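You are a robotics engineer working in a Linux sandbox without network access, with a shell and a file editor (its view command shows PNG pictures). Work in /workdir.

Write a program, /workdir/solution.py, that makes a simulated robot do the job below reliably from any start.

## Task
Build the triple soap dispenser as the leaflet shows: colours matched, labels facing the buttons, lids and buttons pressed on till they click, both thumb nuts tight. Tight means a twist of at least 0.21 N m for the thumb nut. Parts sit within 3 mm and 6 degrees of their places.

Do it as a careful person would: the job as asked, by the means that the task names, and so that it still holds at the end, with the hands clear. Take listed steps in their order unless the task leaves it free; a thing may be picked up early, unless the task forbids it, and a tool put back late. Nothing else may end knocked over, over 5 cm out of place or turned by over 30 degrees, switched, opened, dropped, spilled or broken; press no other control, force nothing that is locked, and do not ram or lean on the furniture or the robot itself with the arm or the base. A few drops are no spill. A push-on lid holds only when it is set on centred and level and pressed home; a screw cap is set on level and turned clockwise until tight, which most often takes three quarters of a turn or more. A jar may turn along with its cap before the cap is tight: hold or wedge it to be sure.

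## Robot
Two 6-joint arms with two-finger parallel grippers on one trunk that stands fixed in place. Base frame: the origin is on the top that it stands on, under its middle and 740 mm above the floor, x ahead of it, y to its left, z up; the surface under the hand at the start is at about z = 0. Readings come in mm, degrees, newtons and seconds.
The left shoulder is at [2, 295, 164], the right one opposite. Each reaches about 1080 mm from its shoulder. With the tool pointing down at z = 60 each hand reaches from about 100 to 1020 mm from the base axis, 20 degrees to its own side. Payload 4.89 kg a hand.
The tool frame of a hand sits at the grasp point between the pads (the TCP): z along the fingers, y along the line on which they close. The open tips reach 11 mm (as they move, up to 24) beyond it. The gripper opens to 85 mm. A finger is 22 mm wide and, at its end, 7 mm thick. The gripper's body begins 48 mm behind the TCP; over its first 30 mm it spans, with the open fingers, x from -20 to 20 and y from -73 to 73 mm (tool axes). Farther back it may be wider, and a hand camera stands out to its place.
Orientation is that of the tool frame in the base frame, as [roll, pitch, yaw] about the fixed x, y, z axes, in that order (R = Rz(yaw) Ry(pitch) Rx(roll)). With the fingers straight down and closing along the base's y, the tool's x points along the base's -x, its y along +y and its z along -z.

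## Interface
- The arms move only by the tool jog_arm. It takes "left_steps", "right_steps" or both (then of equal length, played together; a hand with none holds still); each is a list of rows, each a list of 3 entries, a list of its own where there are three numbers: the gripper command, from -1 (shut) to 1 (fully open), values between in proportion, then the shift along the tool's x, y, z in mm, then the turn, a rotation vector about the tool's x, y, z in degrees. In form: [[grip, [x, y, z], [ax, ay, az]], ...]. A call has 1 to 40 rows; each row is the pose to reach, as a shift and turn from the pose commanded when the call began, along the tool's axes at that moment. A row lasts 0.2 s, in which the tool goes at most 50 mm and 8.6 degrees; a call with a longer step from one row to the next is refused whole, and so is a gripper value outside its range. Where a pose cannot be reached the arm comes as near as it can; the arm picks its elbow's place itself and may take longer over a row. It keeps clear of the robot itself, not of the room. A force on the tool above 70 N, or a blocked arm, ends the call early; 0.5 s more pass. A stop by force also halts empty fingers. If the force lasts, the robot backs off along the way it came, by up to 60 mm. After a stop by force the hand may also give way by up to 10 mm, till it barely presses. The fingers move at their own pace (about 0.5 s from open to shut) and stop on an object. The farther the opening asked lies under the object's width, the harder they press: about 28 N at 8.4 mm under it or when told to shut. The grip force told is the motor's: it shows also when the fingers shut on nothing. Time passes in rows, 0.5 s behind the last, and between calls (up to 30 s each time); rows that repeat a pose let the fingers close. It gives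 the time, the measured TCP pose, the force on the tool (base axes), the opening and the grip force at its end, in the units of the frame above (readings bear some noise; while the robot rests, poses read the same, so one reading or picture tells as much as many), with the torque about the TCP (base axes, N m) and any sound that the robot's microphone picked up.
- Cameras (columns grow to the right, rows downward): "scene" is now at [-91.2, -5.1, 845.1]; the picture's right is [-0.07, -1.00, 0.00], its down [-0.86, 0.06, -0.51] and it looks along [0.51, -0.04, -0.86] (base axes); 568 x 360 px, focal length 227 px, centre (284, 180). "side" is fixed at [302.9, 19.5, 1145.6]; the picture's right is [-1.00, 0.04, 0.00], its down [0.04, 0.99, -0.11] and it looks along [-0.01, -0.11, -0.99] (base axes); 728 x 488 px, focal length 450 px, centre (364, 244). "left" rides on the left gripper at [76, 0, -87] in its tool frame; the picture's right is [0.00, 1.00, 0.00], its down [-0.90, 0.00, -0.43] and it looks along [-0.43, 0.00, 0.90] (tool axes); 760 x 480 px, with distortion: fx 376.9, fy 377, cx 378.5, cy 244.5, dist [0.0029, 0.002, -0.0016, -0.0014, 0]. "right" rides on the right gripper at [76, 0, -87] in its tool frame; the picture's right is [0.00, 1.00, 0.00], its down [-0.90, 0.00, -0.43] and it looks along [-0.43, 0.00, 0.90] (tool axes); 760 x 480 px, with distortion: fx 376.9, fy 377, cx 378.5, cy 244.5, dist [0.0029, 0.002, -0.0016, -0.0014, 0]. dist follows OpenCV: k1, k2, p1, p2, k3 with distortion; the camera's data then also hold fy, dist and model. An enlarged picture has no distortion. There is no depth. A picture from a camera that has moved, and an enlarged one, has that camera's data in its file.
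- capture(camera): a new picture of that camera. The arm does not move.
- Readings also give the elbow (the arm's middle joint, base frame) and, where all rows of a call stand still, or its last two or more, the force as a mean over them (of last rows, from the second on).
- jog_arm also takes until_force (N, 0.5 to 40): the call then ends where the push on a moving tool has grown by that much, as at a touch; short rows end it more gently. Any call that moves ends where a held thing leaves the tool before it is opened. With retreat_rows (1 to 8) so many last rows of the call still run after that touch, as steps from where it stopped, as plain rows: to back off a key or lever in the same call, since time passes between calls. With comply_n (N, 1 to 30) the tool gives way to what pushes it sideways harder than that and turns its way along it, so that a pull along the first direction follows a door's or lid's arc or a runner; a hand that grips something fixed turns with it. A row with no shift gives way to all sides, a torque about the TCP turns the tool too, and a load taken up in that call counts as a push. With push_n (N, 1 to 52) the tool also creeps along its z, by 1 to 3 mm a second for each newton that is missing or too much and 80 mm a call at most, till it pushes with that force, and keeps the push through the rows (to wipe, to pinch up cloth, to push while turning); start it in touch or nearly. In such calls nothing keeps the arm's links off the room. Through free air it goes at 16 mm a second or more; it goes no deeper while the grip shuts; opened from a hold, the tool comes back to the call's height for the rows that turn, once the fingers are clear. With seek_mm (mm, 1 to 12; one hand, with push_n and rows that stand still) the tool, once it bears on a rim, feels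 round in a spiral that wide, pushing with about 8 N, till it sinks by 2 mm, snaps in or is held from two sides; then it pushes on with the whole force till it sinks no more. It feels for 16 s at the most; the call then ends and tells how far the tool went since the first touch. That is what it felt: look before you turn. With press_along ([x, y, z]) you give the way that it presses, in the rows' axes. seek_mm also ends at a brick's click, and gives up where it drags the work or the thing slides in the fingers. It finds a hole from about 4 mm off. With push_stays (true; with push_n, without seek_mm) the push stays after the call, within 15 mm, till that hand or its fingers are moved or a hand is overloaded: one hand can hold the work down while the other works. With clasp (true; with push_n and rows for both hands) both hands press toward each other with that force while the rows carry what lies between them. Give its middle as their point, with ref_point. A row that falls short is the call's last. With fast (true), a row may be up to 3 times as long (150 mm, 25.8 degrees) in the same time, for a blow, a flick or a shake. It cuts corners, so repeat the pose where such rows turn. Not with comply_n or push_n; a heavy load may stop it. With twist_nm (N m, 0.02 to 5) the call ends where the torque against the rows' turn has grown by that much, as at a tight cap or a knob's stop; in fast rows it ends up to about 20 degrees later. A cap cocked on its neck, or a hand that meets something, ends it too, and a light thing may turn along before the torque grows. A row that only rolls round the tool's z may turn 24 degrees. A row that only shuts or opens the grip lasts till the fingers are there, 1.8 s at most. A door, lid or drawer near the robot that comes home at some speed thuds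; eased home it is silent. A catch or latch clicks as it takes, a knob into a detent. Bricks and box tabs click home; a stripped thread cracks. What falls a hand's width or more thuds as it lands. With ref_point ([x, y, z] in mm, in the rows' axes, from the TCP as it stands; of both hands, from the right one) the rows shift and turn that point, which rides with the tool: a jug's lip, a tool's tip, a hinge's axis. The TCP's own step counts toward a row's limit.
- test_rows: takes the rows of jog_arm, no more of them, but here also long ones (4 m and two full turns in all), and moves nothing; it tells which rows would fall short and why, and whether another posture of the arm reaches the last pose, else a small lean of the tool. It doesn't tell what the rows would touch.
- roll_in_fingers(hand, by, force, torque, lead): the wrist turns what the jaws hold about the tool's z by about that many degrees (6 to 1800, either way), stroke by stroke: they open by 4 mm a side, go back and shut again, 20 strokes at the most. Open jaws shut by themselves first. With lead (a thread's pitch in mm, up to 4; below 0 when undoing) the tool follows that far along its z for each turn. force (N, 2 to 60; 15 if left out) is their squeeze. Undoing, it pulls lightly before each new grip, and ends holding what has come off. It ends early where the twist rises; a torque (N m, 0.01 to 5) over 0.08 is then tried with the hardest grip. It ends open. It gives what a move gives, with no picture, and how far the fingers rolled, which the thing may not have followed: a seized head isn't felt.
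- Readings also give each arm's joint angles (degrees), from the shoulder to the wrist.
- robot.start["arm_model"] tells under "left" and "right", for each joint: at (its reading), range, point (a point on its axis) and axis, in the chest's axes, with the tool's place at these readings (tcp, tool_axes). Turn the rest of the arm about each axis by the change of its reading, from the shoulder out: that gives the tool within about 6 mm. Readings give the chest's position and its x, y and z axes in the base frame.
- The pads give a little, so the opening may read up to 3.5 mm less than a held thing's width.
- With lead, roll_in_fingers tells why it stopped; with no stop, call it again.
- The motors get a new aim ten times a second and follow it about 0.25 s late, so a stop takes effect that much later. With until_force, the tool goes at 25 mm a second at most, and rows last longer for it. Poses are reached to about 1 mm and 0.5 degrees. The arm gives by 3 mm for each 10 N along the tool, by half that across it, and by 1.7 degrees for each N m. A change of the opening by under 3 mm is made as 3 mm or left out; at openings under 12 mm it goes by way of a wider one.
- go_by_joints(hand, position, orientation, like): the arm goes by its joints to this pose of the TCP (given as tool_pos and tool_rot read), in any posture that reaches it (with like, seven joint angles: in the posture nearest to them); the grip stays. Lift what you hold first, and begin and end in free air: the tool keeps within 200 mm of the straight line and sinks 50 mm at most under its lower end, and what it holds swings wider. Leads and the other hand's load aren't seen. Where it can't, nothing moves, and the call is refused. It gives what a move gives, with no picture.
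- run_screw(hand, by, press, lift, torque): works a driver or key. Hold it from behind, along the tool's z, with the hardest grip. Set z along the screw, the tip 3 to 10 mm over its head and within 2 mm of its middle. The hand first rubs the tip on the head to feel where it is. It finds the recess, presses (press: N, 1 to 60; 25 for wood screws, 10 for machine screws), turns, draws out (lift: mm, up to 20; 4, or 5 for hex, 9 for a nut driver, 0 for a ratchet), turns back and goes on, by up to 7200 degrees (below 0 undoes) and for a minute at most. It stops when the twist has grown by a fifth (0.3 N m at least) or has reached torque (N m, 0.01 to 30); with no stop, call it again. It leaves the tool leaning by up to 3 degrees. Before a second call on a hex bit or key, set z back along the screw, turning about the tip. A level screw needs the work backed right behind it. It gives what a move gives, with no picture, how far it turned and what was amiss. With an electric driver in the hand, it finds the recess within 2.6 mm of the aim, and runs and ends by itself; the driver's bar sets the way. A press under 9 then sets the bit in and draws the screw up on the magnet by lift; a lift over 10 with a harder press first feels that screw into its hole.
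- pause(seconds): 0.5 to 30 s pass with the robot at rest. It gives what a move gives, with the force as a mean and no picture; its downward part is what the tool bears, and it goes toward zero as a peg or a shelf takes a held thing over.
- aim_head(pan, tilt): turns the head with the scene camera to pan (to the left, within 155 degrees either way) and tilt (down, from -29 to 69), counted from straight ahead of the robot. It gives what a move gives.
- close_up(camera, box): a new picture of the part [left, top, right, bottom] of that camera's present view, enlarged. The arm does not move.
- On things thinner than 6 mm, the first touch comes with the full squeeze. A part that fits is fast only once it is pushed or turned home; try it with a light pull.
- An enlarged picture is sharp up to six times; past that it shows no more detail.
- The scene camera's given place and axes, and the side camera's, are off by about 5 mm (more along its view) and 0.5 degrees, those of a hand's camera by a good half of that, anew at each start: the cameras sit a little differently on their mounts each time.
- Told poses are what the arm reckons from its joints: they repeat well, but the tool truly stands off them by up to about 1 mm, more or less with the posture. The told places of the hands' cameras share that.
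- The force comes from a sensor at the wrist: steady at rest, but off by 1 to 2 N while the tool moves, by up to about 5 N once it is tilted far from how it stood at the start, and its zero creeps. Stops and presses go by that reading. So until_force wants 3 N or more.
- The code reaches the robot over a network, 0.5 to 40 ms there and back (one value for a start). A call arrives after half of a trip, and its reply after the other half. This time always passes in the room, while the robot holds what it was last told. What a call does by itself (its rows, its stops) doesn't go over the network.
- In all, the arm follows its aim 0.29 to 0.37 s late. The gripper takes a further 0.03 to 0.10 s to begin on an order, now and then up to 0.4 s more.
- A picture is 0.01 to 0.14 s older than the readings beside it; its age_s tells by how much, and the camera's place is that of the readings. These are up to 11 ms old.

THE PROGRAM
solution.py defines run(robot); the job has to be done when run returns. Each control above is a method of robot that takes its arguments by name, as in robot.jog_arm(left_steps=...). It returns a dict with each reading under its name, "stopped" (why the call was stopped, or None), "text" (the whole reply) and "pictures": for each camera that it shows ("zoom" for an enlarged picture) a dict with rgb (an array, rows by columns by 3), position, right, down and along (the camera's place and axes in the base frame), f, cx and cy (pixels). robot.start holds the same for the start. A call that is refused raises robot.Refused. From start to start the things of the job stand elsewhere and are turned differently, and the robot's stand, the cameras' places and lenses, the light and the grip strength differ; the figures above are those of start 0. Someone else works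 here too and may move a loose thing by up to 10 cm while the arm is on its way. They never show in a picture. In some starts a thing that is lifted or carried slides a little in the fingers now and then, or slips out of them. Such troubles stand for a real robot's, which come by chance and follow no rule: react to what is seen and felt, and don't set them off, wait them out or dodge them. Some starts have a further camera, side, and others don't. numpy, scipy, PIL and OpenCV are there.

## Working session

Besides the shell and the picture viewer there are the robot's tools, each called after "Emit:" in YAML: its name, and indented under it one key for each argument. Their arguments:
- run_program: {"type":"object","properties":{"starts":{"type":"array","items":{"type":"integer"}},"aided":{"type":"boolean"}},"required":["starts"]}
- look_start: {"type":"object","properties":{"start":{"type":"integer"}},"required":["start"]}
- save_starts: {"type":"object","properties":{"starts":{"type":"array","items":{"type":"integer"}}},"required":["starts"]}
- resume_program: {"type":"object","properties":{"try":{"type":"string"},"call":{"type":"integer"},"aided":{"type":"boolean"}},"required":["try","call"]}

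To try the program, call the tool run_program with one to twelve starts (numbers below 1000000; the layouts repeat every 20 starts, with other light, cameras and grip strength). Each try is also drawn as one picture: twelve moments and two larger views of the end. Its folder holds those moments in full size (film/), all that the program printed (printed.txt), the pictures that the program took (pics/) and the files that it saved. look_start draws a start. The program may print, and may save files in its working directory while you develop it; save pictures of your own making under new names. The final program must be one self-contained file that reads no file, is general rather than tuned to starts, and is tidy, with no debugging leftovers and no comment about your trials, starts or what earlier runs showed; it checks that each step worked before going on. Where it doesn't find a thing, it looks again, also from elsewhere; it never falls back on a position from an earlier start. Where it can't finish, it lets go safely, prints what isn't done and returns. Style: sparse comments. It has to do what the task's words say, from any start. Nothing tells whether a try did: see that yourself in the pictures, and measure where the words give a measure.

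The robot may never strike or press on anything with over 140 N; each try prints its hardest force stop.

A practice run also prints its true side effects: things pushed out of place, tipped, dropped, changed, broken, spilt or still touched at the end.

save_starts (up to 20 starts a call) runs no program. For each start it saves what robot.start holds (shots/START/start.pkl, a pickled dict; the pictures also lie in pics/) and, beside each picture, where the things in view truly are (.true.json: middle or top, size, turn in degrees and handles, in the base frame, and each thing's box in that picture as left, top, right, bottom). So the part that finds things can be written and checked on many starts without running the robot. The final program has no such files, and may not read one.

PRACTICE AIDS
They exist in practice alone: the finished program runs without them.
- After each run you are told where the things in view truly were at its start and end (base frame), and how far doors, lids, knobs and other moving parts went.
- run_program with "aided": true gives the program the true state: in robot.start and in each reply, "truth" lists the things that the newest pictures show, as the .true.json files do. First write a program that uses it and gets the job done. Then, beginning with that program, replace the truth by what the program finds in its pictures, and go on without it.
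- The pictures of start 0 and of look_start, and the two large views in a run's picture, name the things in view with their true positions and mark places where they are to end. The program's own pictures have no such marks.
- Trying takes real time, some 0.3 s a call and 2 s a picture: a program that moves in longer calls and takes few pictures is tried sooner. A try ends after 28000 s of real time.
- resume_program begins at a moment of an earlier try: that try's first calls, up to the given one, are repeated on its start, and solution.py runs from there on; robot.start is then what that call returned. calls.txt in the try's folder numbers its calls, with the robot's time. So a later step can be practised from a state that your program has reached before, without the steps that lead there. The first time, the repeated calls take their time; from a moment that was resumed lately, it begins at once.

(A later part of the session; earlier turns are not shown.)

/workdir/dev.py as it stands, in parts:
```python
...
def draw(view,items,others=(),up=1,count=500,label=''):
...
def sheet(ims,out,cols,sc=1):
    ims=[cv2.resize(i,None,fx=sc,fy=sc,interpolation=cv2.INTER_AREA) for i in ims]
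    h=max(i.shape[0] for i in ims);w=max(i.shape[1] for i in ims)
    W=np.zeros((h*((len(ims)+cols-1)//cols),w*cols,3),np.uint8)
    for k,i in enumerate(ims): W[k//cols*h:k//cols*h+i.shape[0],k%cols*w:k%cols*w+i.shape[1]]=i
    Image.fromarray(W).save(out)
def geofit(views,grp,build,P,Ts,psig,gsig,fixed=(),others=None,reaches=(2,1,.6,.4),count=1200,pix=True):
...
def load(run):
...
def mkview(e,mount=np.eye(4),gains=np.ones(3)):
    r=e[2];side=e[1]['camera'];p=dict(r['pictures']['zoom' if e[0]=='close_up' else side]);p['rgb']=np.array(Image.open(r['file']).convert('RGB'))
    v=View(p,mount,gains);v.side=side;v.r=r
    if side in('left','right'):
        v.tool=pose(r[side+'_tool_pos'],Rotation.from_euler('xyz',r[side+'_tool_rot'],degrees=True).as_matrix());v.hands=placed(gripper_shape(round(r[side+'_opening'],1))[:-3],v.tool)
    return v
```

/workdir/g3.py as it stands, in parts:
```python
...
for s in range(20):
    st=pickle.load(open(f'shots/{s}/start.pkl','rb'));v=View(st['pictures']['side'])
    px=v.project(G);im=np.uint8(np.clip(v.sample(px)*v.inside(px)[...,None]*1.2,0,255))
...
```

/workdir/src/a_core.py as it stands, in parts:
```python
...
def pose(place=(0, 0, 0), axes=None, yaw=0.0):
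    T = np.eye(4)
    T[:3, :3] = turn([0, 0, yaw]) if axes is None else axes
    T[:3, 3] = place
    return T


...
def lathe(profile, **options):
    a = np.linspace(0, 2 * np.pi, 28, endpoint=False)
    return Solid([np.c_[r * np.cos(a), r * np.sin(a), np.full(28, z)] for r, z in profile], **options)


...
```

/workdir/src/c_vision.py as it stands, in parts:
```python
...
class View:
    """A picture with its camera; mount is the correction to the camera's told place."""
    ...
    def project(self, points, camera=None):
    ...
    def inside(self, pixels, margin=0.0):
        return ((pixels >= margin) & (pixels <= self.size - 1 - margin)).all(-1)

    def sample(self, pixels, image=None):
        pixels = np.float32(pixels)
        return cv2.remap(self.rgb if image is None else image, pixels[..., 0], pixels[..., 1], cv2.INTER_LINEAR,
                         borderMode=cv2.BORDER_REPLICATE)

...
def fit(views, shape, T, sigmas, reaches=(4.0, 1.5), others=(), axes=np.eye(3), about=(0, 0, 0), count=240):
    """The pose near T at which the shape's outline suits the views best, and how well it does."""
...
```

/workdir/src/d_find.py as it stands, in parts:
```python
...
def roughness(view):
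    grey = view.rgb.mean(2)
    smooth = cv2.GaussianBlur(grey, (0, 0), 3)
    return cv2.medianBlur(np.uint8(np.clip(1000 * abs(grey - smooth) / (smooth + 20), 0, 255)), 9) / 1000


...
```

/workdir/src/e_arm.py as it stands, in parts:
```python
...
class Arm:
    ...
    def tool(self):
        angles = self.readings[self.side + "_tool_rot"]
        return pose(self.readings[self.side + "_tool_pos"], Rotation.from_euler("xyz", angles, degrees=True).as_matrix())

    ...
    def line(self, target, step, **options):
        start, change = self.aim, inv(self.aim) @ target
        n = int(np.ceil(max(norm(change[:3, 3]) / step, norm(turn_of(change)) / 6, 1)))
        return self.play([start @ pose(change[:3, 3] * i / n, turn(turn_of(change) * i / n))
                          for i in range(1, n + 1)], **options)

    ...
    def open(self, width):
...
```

View /tmp/a.png

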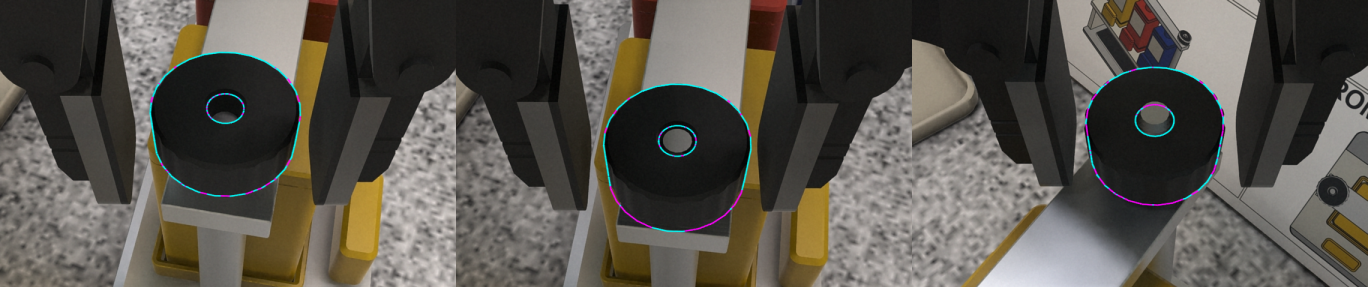

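```bash
cd /workdir && cat > g4.py <<'E'
from dev import *
L,P=load('012_start10')
cal={e[1][0]:e[1][1:] for e in L if e[0]=='cal'}
m,g,c=cal['right']
def build(p):
    return [(lathe([(p['r'],16-p['h']),(p['r'],16)]),'black'),(lathe([(p['q'],16),(p['q'],16.05)]),'metal')]
ims=[]
for i,place in ((97,None),(95,None),(94,(327,-265,4)),(91,(198,-354,4)),(99,(198,-264,4)),(105,None)):
    v=mkview(P[i],m,g)
    if place is None: place=v.tool[:3,3]-[0,0,26.5]
    p=dict(r=14.75,h=10,q=4.2)
    T,r=fit([v],build(p),pose(place),[4,4,4,0,0,0],(3,1.5,.7),count=600)
    p,Ts=geofit([v],[0],build,p,[T],[3,3,3,0,0,0],3,fixed=('r',),pix=False,reaches=(2,1,.6,.4))
    print(r,T[:3,3],Ts[0][:3,3],v.tool[:3,3])
    ims.append(draw(v,[(build(p),Ts[0])]))
sheet(ims,'/tmp/a.png',3,.6)
E
python3 g4.py
```

```text
{'r': 14.75, 'h': 14.16, 'q': 4.56} pix 0.0
0.8208517293095364 [404.72   3.2  207.25] [409.     4.04 201.85] [407.7   3.7 234. ]
{'r': 14.75, 'h': 11.36, 'q': 4.25} pix 0.0
0.8623029264678577 [ 325.04 -265.92   64.46] [ 326.71 -266.01   62.57] [ 327.7 -265.8   90.7]
{'r': 14.75, 'h': 11.44, 'q': 4.35} pix 0.0
0.7690980138426359 [ 324.2  -265.15    6.01] [ 324.88 -265.2     4.94] [ 325.6 -265.5   90.4]
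{'r': 14.75, 'h': 6.47, 'q': 4.32} pix 0.0
0.8469603544309974 [ 197.42 -354.88    7.09] [ 197.45 -354.88    6.78] [ 202.1 -347.1   91.7]
{'r': 14.75, 'h': 1.78, 'q': 4.33} pix 0.0
0.8222032394758232 [ 197.17 -265.17    7.05] [ 197.44 -264.92    5.9 ] [ 199.9 -259.    91.9]
{'r': 14.75, 'h': 13.88, 'q': 4.54} pix 0.0
0.8129936463664922 [186.05 -36.54 207.23] [190.03 -35.76 202.35] [188.5 -36.2 234.6]
```

View /tmp/a.png

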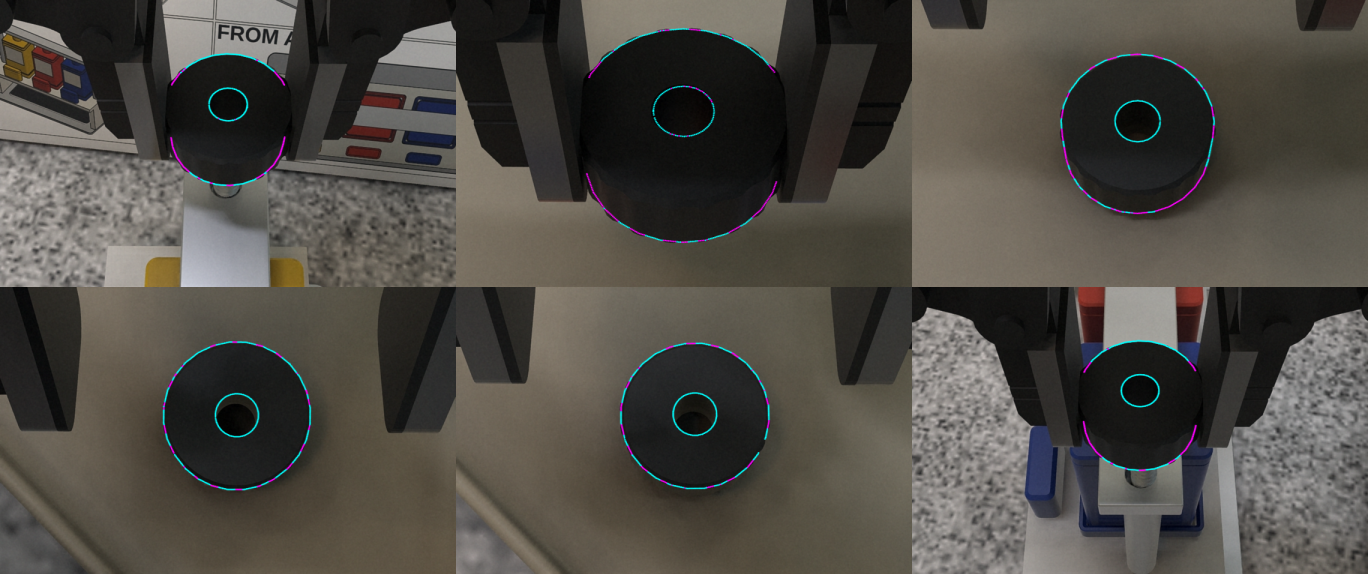

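```bash
cd /workdir && cat > g5.py <<'E'
from dev import *
ims=[]
for s in range(20):
    d=pickle.load(open(f'shots/{s}/start.pkl','rb'))
    out=[]
    for cam in ('side','scene'):
        if cam not in d['pictures']: continue
        v=View(d['pictures'][cam])
        x,y=np.mgrid[-100:760:2,-720:720:2]
        px=v.project(np.stack([x,y,0*x],-1));im=v.sample(px)*v.inside(px)[...,None]
        im=np.ascontiguousarray(np.uint8(im))
        for yy in (-600,600): cv2.line(im,((yy+720)//2,0),((yy+720)//2,500),(255,0,0),1)
        im=np.ascontiguousarray(im[::-1,::-1]);im=np.ascontiguousarray(np.concatenate([im[:,:130],im[:,-130:]],1));cv2.putText(im,f'{s}{cam}',(90,20),0,.6,(255,255,0),2)
        out.append(im)
    ims+=out[:1]
sheet(ims,'/tmp/a.png',7,.8)
E
python3 g5.py
```

```text
(no output)
```

View /tmp/a.png

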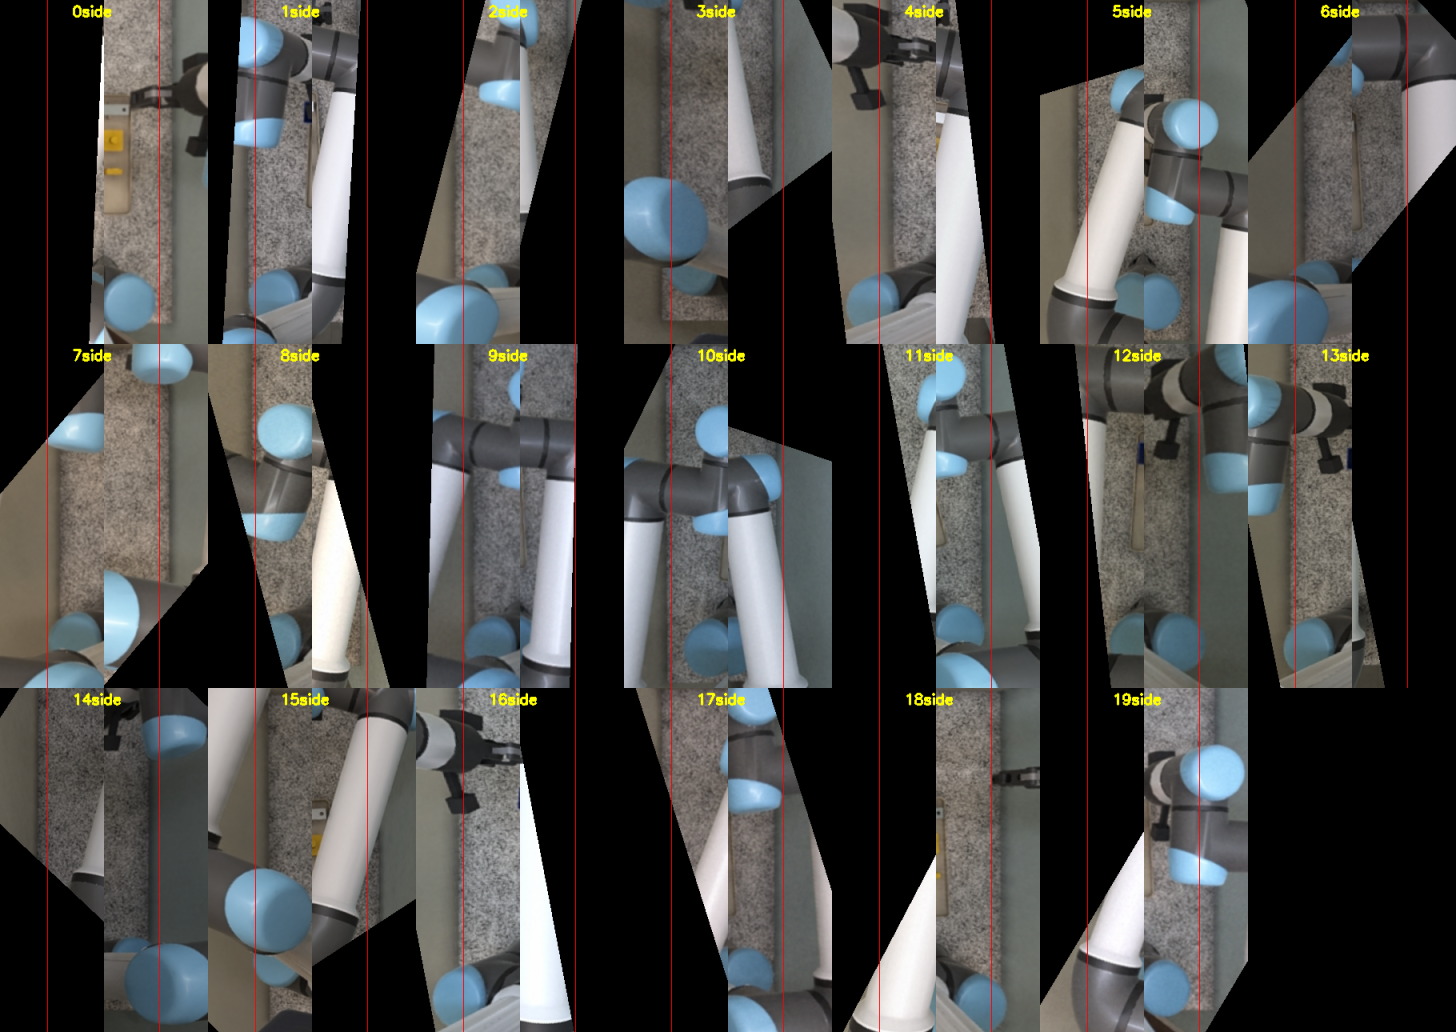

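```bash
cd /workdir && python3 - <<'E'
import pickle,numpy as np
np.set_printoptions(precision=1,suppress=True,linewidth=170)
L=pickle.load(open('runs/014_start10/log.pkl','rb'));n=-1
for e in L:
    if e[2] is None: continue
    n+=1
    if e[0]=='jog_arm' and (11<n<42 or 69<n<80):
        r=e[2];row=e[1]['right_steps'][-1]
        print(n,len(e[1]['right_steps']),round(row[0],1),np.array(row[1]),np.array(row[2]),'->',r['right_tool_pos'],r['right_tool_rot'],r['right_contact_force'],r['right_ft_torque'][2],r['right_opening'])
E
```

```text
12 1 -0.1 [0. 0. 0.] [0. 0. 0.] -> [409.8, 4.5, 214.9] [179.8, -2.9, -168.9] [0.4, 0.2, 0.3] 0.0 40.0
13 2 -0.1 [-0.6  0.   9.9] [ 0.2 -2.9 -0.7] -> [409.5, 5.0, 205.0] [-179.8, -0.6, -168.4] [0.6, -0.3, 1.0] 0.01 40.0
14 8 -0.1 [0. 0. 0.] [  -0.     0.  -168.6] -> [410.0, 4.3, 204.7] [-180.0, 0.1, 0.2] [-0.2, -0.2, -0.4] 0.01 40.0
15 1 -0.1 [0. 0. 0.] [  0.    0.  -21.1] -> [410.0, 4.4, 204.6] [179.9, 0.1, 21.5] [-0.2, -0.4, 0.4] 0.0 40.0
16 1 -0.1 [0. 0. 0.] [-0.  0.  0.] -> [410.0, 4.3, 204.6] [179.9, 0.1, 21.3] [-0.3, -0.3, 0.5] 0.01 40.0
19 1 -1.0 [0. 0. 0.] [0. 0. 0.] -> [409.9, 4.7, 204.8] [-180.0, 0.1, 21.3] [-0.7, 1.6, 0.7] 0.0 29.7
20 1 -1.0 [0. 0. 2.] [0. 0. 0.] -> [409.9, 4.6, 204.8] [-180.0, 0.0, 21.3] [-0.4, 3.3, 5.1] 0.0 29.7
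21 8 -1.0 [0. 0. 0.] [  0.  -0. 165.] -> [407.8, 3.2, 204.2] [179.9, -0.6, -143.6] [-6.5, -3.5, 4.0] 0.04 29.7
22 8 -1.0 [0. 0. 0.] [ -0.   0. 165.] -> [413.3, 4.4, 203.5] [179.9, -0.1, 51.5] [9.7, 3.3, 1.7] 0.04 29.7
23 1 -0.1 [0. 0. 0.] [0. 0. 0.] -> [413.4, 4.3, 203.4] [180.0, -0.2, 51.3] [-0.7, 0.5, 0.2] 0.0 38.3
24 7 -0.1 [0. 0. 0.] [   0.   -0. -154.] -> [409.9, 4.2, 202.7] [-179.9, -0.1, -154.8] [0.4, 0.2, 0.1] -0.01 38.3
25 7 -0.1 [0. 0. 0.] [  -0.    0. -154.] -> [409.9, 4.3, 202.4] [179.6, 0.1, -0.5] [-0.7, 0.4, 0.2] 0.01 38.3
26 1 -0.1 [0. 0. 0.] [  0.   0. -22.] -> [409.9, 4.4, 202.4] [179.9, 0.3, 21.3] [0.1, 0.1, -0.5] 0.0 38.3
27 1 -0.1 [ 0.2  0.1 -2. ] [-0. -0.  0.] -> [409.8, 4.6, 204.4] [179.9, 0.4, 21.2] [0.0, 0.2, -0.7] 0.01 38.3
28 1 -1.0 [0. 0. 0.] [0. 0. 0.] -> [410.9, 4.1, 204.6] [179.8, 0.3, 21.2] [3.0, -0.2, 0.0] 0.0 29.7
29 1 -1.0 [0. 0. 2.] [0. 0. 0.] -> [410.8, 4.1, 204.6] [179.9, 0.2, 21.2] [2.5, -0.7, 4.4] 0.0 29.7
30 8 -1.0 [0. 0. 0.] [  0.  -0. 165.] -> [411.9, 4.7, 204.0] [179.8, 0.1, -143.4] [4.4, 1.6, 1.3] 0.03 29.7
31 8 -1.0 [0. 0. 0.] [ -0.   0. 165.] -> [411.1, 3.9, 203.3] [180.0, 0.0, 51.4] [2.9, -0.9, 2.6] 0.02 29.7
32 1 -0.1 [0. 0. 0.] [0. 0. 0.] -> [410.0, 4.3, 203.4] [180.0, 0.0, 51.3] [0.4, 0.3, 0.3] 0.0 38.3
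33 7 -0.1 [0. 0. 0.] [   0.   -0. -154.] -> [409.9, 4.4, 203.2] [180.0, -0.3, -154.7] [0.6, 0.4, -0.4] 0.0 38.3
34 7 -0.1 [0. 0. 0.] [  -0.    0. -154.] -> [410.0, 4.5, 202.9] [179.9, 0.2, -0.6] [0.0, 0.0, 0.0] 0.01 38.3
35 1 -0.1 [0. 0. 0.] [  0.   0. -22.] -> [409.9, 4.3, 202.7] [179.9, 0.2, 21.4] [0.4, 0.5, 0.2] -0.01 38.3
36 1 -0.1 [ 0.5  0.2 -2. ] [-0. -0.  0.] -> [411.0, 4.1, 204.8] [179.9, 0.2, 21.2] [-0.1, 0.2, 0.0] -0.02 38.3
37 1 -1.0 [0. 0. 0.] [0. 0. 0.] -> [411.0, 4.1, 204.9] [179.9, 0.2, 21.1] [-0.1, 0.9, 0.5] -0.02 29.7
38 1 -1.0 [ 0. -0.  2.] [0. 0. 0.] -> [411.0, 4.2, 204.8] [179.9, 0.2, 21.1] [-0.8, 0.0, 4.9] -0.02 29.7
39 8 -1.0 [0. 0. 0.] [  0.  -0. 165.] -> [411.6, 4.5, 204.4] [180.0, -0.2, -143.7] [2.4, -1.3, 2.3] 0.02 29.7
40 8 -1.0 [0. 0. 0.] [ -0.   0. 165.] -> [411.1, 4.2, 203.8] [-180.0, 0.0, 51.3] [3.1, -0.8, 3.0] 0.03 29.7
41 1 -0.1 [0. 0. 0.] [0. 0. 0.] -> [411.2, 4.1, 202.6] [-180.0, 0.0, 51.3] [-0.4, -0.3, 0.3] 0.01 38.3
70 1 -0.1 [0. 0. 0.] [0. 0. 0.] -> [411.5, 4.4, 202.9] [-179.8, 0.0, 51.0] [-0.4, 0.1, -0.4] 0.0 38.3
71 7 -0.1 [0. 0. 0.] [   0.   -0. -154.] -> [411.5, 4.5, 202.8] [-179.9, 0.0, -154.7] [-0.2, 0.5, 0.0] 0.02 38.3
72 7 -0.1 [0. 0. 0.] [  -0.    0. -154.] -> [411.6, 4.6, 202.8] [179.6, -0.1, -0.5] [-0.6, 0.3, 0.1] 0.02 38.3
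73 1 -0.1 [0. 0. 0.] [  0.   0. -22.] -> [411.5, 4.6, 202.8] [179.8, 0.4, 21.2] [-0.2, 0.2, -0.3] 0.0 38.3
74 1 -0.1 [-0.1  0.1 -2. ] [-0. -0.  0.] -> [411.5, 4.5, 204.8] [179.8, 0.4, 21.0] [0.1, -0.3, -0.2] 0.0 38.3
75 1 -1.0 [0. 0. 0.] [0. 0. 0.] -> [411.6, 4.3, 204.9] [-179.9, 0.3, 21.0] [0.4, 0.1, -0.5] -0.01 29.7
76 1 -1.0 [-0. -0.  2.] [0. 0. 0.] -> [411.7, 4.3, 204.9] [-179.8, 0.3, 21.0] [-0.7, -1.0, 4.0] -0.03 29.7
77 8 -1.0 [0. 0. 0.] [  0.  -0. 165.] -> [411.0, 4.2, 204.2] [179.9, -0.2, -144.3] [-0.4, -0.1, 3.0] 0.03 29.7
78 8 -1.0 [0. 0. 0.] [ -0.   0. 165.] -> [411.0, 4.3, 204.0] [-179.9, -0.2, -170.4] [-0.1, 0.3, 0.9] -0.23 29.2
79 1 -0.1 [0. 0. 0.] [0. 0. 0.] -> [411.0, 4.3, 203.9] [-180.0, -0.2, -169.7] [0.2, 0.7, -0.2] 0.0 38.3
```

```bash
cd /workdir && python3 - <<'E'
import json,glob,numpy as np
for s in range(20):
    seen={}
    for f in glob.glob(f'shots/{s}/**/*.true.json',recursive=True):
        d=json.load(open(f))
        for t in (d if isinstance(d,list) else d.get('things',d)):
            seen[(t['name'],tuple(t['centre']))]=t
    if s==0: print(list(seen.values())[0])
    print(s,[t['yaw'] for t in seen.values() if 'soap tank' in t['name']],[(t['centre'][:2],t['yaw']) for t in seen.values() if 'tray' in t['name']],[(t['centre'],t['size']) for t in seen.values() if 'leaf' in t['name']])
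E
```

```text
{'name': 'dispenser frame', 'centre': [364.0, -59.0, 97.0], 'size': [250.0, 126.0, 195.0], 'yaw': 92.0, 'tilt': 0, 'foot_top_z': [0.0, 195.0], 'box': [132, -3, 206, 0]}
0 [-88.0, -88.0, -88.0] [] []
1 [-93.0, -93.0, -93.0] [] []
2 [-89.0, -89.0, -89.0] [] []
3 [-93.0, -93.0, -93.0] [] []
4 [-100.0, -100.0, -100.0] [] []
5 [-88.0, -88.0, -88.0] [] []
6 [-95.0, -95.0, -95.0] [] []
7 [-87.0, -87.0, -87.0] [] []
8 [-94.0, -94.0, -94.0] [] []
9 [-100.0, -100.0, -100.0] [] []
10 [-95.0, -95.0, -95.0] [] []
11 [-82.0, -82.0, -82.0] [] []
12 [-94.0, -94.0, -94.0] [] []
13 [-92.0, -92.0, -92.0] [] []
14 [-89.0, -89.0, -89.0] [] []
15 [-85.0, -85.0, -85.0] [] []
16 [-94.0, -94.0, -94.0] [] []
17 [-90.0, -90.0, -90.0] [] []
18 [-90.0, -90.0, -90.0] [] []
19 [-97.0, -97.0, -97.0] [] []
```

```bash
cd /workdir && cat > g5.py <<'E'
from dev import *
ims=[]
def table_edge(view, sign):
    x, y = np.mgrid[250:600:4, 480:720:2]
    pixels = view.project(np.stack([x, sign * y, 0 * x], -1))
    speckle = np.median(view.sample(pixels, np.float32(roughness(view))), 0)
    print(np.int32(speckle[30:100:2]*1000))
    return y[0, np.flatnonzero(speckle > 0.6 * speckle.max())[-1]]
for run in ('008_start16','008_start19','010_start33','010_start53','012_start10','012_start13','012_start15'):
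    L,P=load(run)
    k=0
    for e in P[:12]:
        if e[0]!='capture': continue
        v=mkview(e)
        if abs(abs(v.tool[1,3])-310)<3 and abs(v.tool[2,3]-420)<3 and k<2:
            k+=1
            s=np.sign(v.tool[1,3]);y=table_edge(v,s);print(run,s*y)
            im=np.ascontiguousarray(np.uint8(v.rgb));p=v.project([[250,s*y,0],[600,s*y,0]]).astype(int);cv2.line(im,tuple(p[0]),tuple(p[1]),(255,0,0),1);ims.append(im[::-1,::-1])
sheet(ims[:8],'/tmp/a.png',4,.45)
E
python3 g5.py
```

```text
[37 35 32 33 36 37 38 39 40 51 59 38 17 10  7  5  5  5  4  3  3  3  3  3  3  3  3  3  3  3  3  3  3  3  3]
008_start16 -584.0
[41 43 43 45 44 41 42 43 46 46 44 44 45 44 46 46 50 49 51 51 72 62 35 18 11  7  5  5  5  5  4  4  3  3  4]
008_start16 626.0
[49 50 50 50 51 50 49 50 51 50 55 54 51 50 48 50 52 54 53 56 63 68 44 18 11  8  5  4  4  4  3  3  2  3  3]
008_start19 -626.0
[48 47 48 54 54 56 60 69 49 26 14 10  7  7  7  7  6  5  5  5  5  5  5  5  4  4  5  5  5  5  5  5  5  5  5]
008_start19 572.0
[53 49 49 53 52 53 56 57 59 73 57 25 14 10  8  7  7  7  6  6  6  6  5  5  5  5  5  5  5  6  6  6  6  6  5]
010_start33 -580.0
[49 50 50 46 47 50 51 51 49 50 52 50 49 48 51 53 54 56 73 56 26 14  9  7  6  6  6  6  5  4  4  4  4  4  4]
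010_start33 616.0
[45 45 47 48 50 50 53 71 59 32 17 12  9  8  8  7  7  6  6  6  6  6  6  7  6  6  6  6  6  6  6  6  6  6  6]
010_start53 -574.0
[48 49 52 55 54 49 51 52 52 53 52 57 57 56 57 55 60 58 59 62 82 64 29 16 12  7  4  4  5  4  3  2  2  2  2]
010_start53 626.0
[58 55 54 54 57 59 59 59 63 74 74 46 23 13 11  9  9  8  7  7  6  6  7  6  6  6  6  6  6  6  6  7  7  6  7]
012_start10 -582.0
[41 43 44 46 43 42 43 46 47 47 48 45 45 44 48 48 50 49 65 61 38 19 12  9  7  7  7  6  6  5  5  6  5  5  5]
012_start10 618.0
[59 59 60 60 60 61 63 65 84 67 28 15 10  6  5  5  4  3  3  2  3  2  2  2  3  3  3  3  2  2  2  2  2  3  3]
012_start13 -576.0
[44 45 49 46 50 46 47 47 50 48 49 51 48 49 47 49 50 54 52 68 68 40 20 12  9  6  5  6  6  5  4  4  4  4  4]
012_start13 622.0
[56 56 55 53 54 56 56 55 58 56 56 58 57 58 54 56 58 58 57 61 59 69 70 46 17 11  8  5  4  5  4  3  3  3  3]
012_start15 -632.0
[48 48 48 46 49 51 55 61 65 44 21 12  8  6  6  6  5  4  3  3  3  3  3  3  3  3  3  3  3  3  3  3  3  3  3]
012_start15 576.0
```

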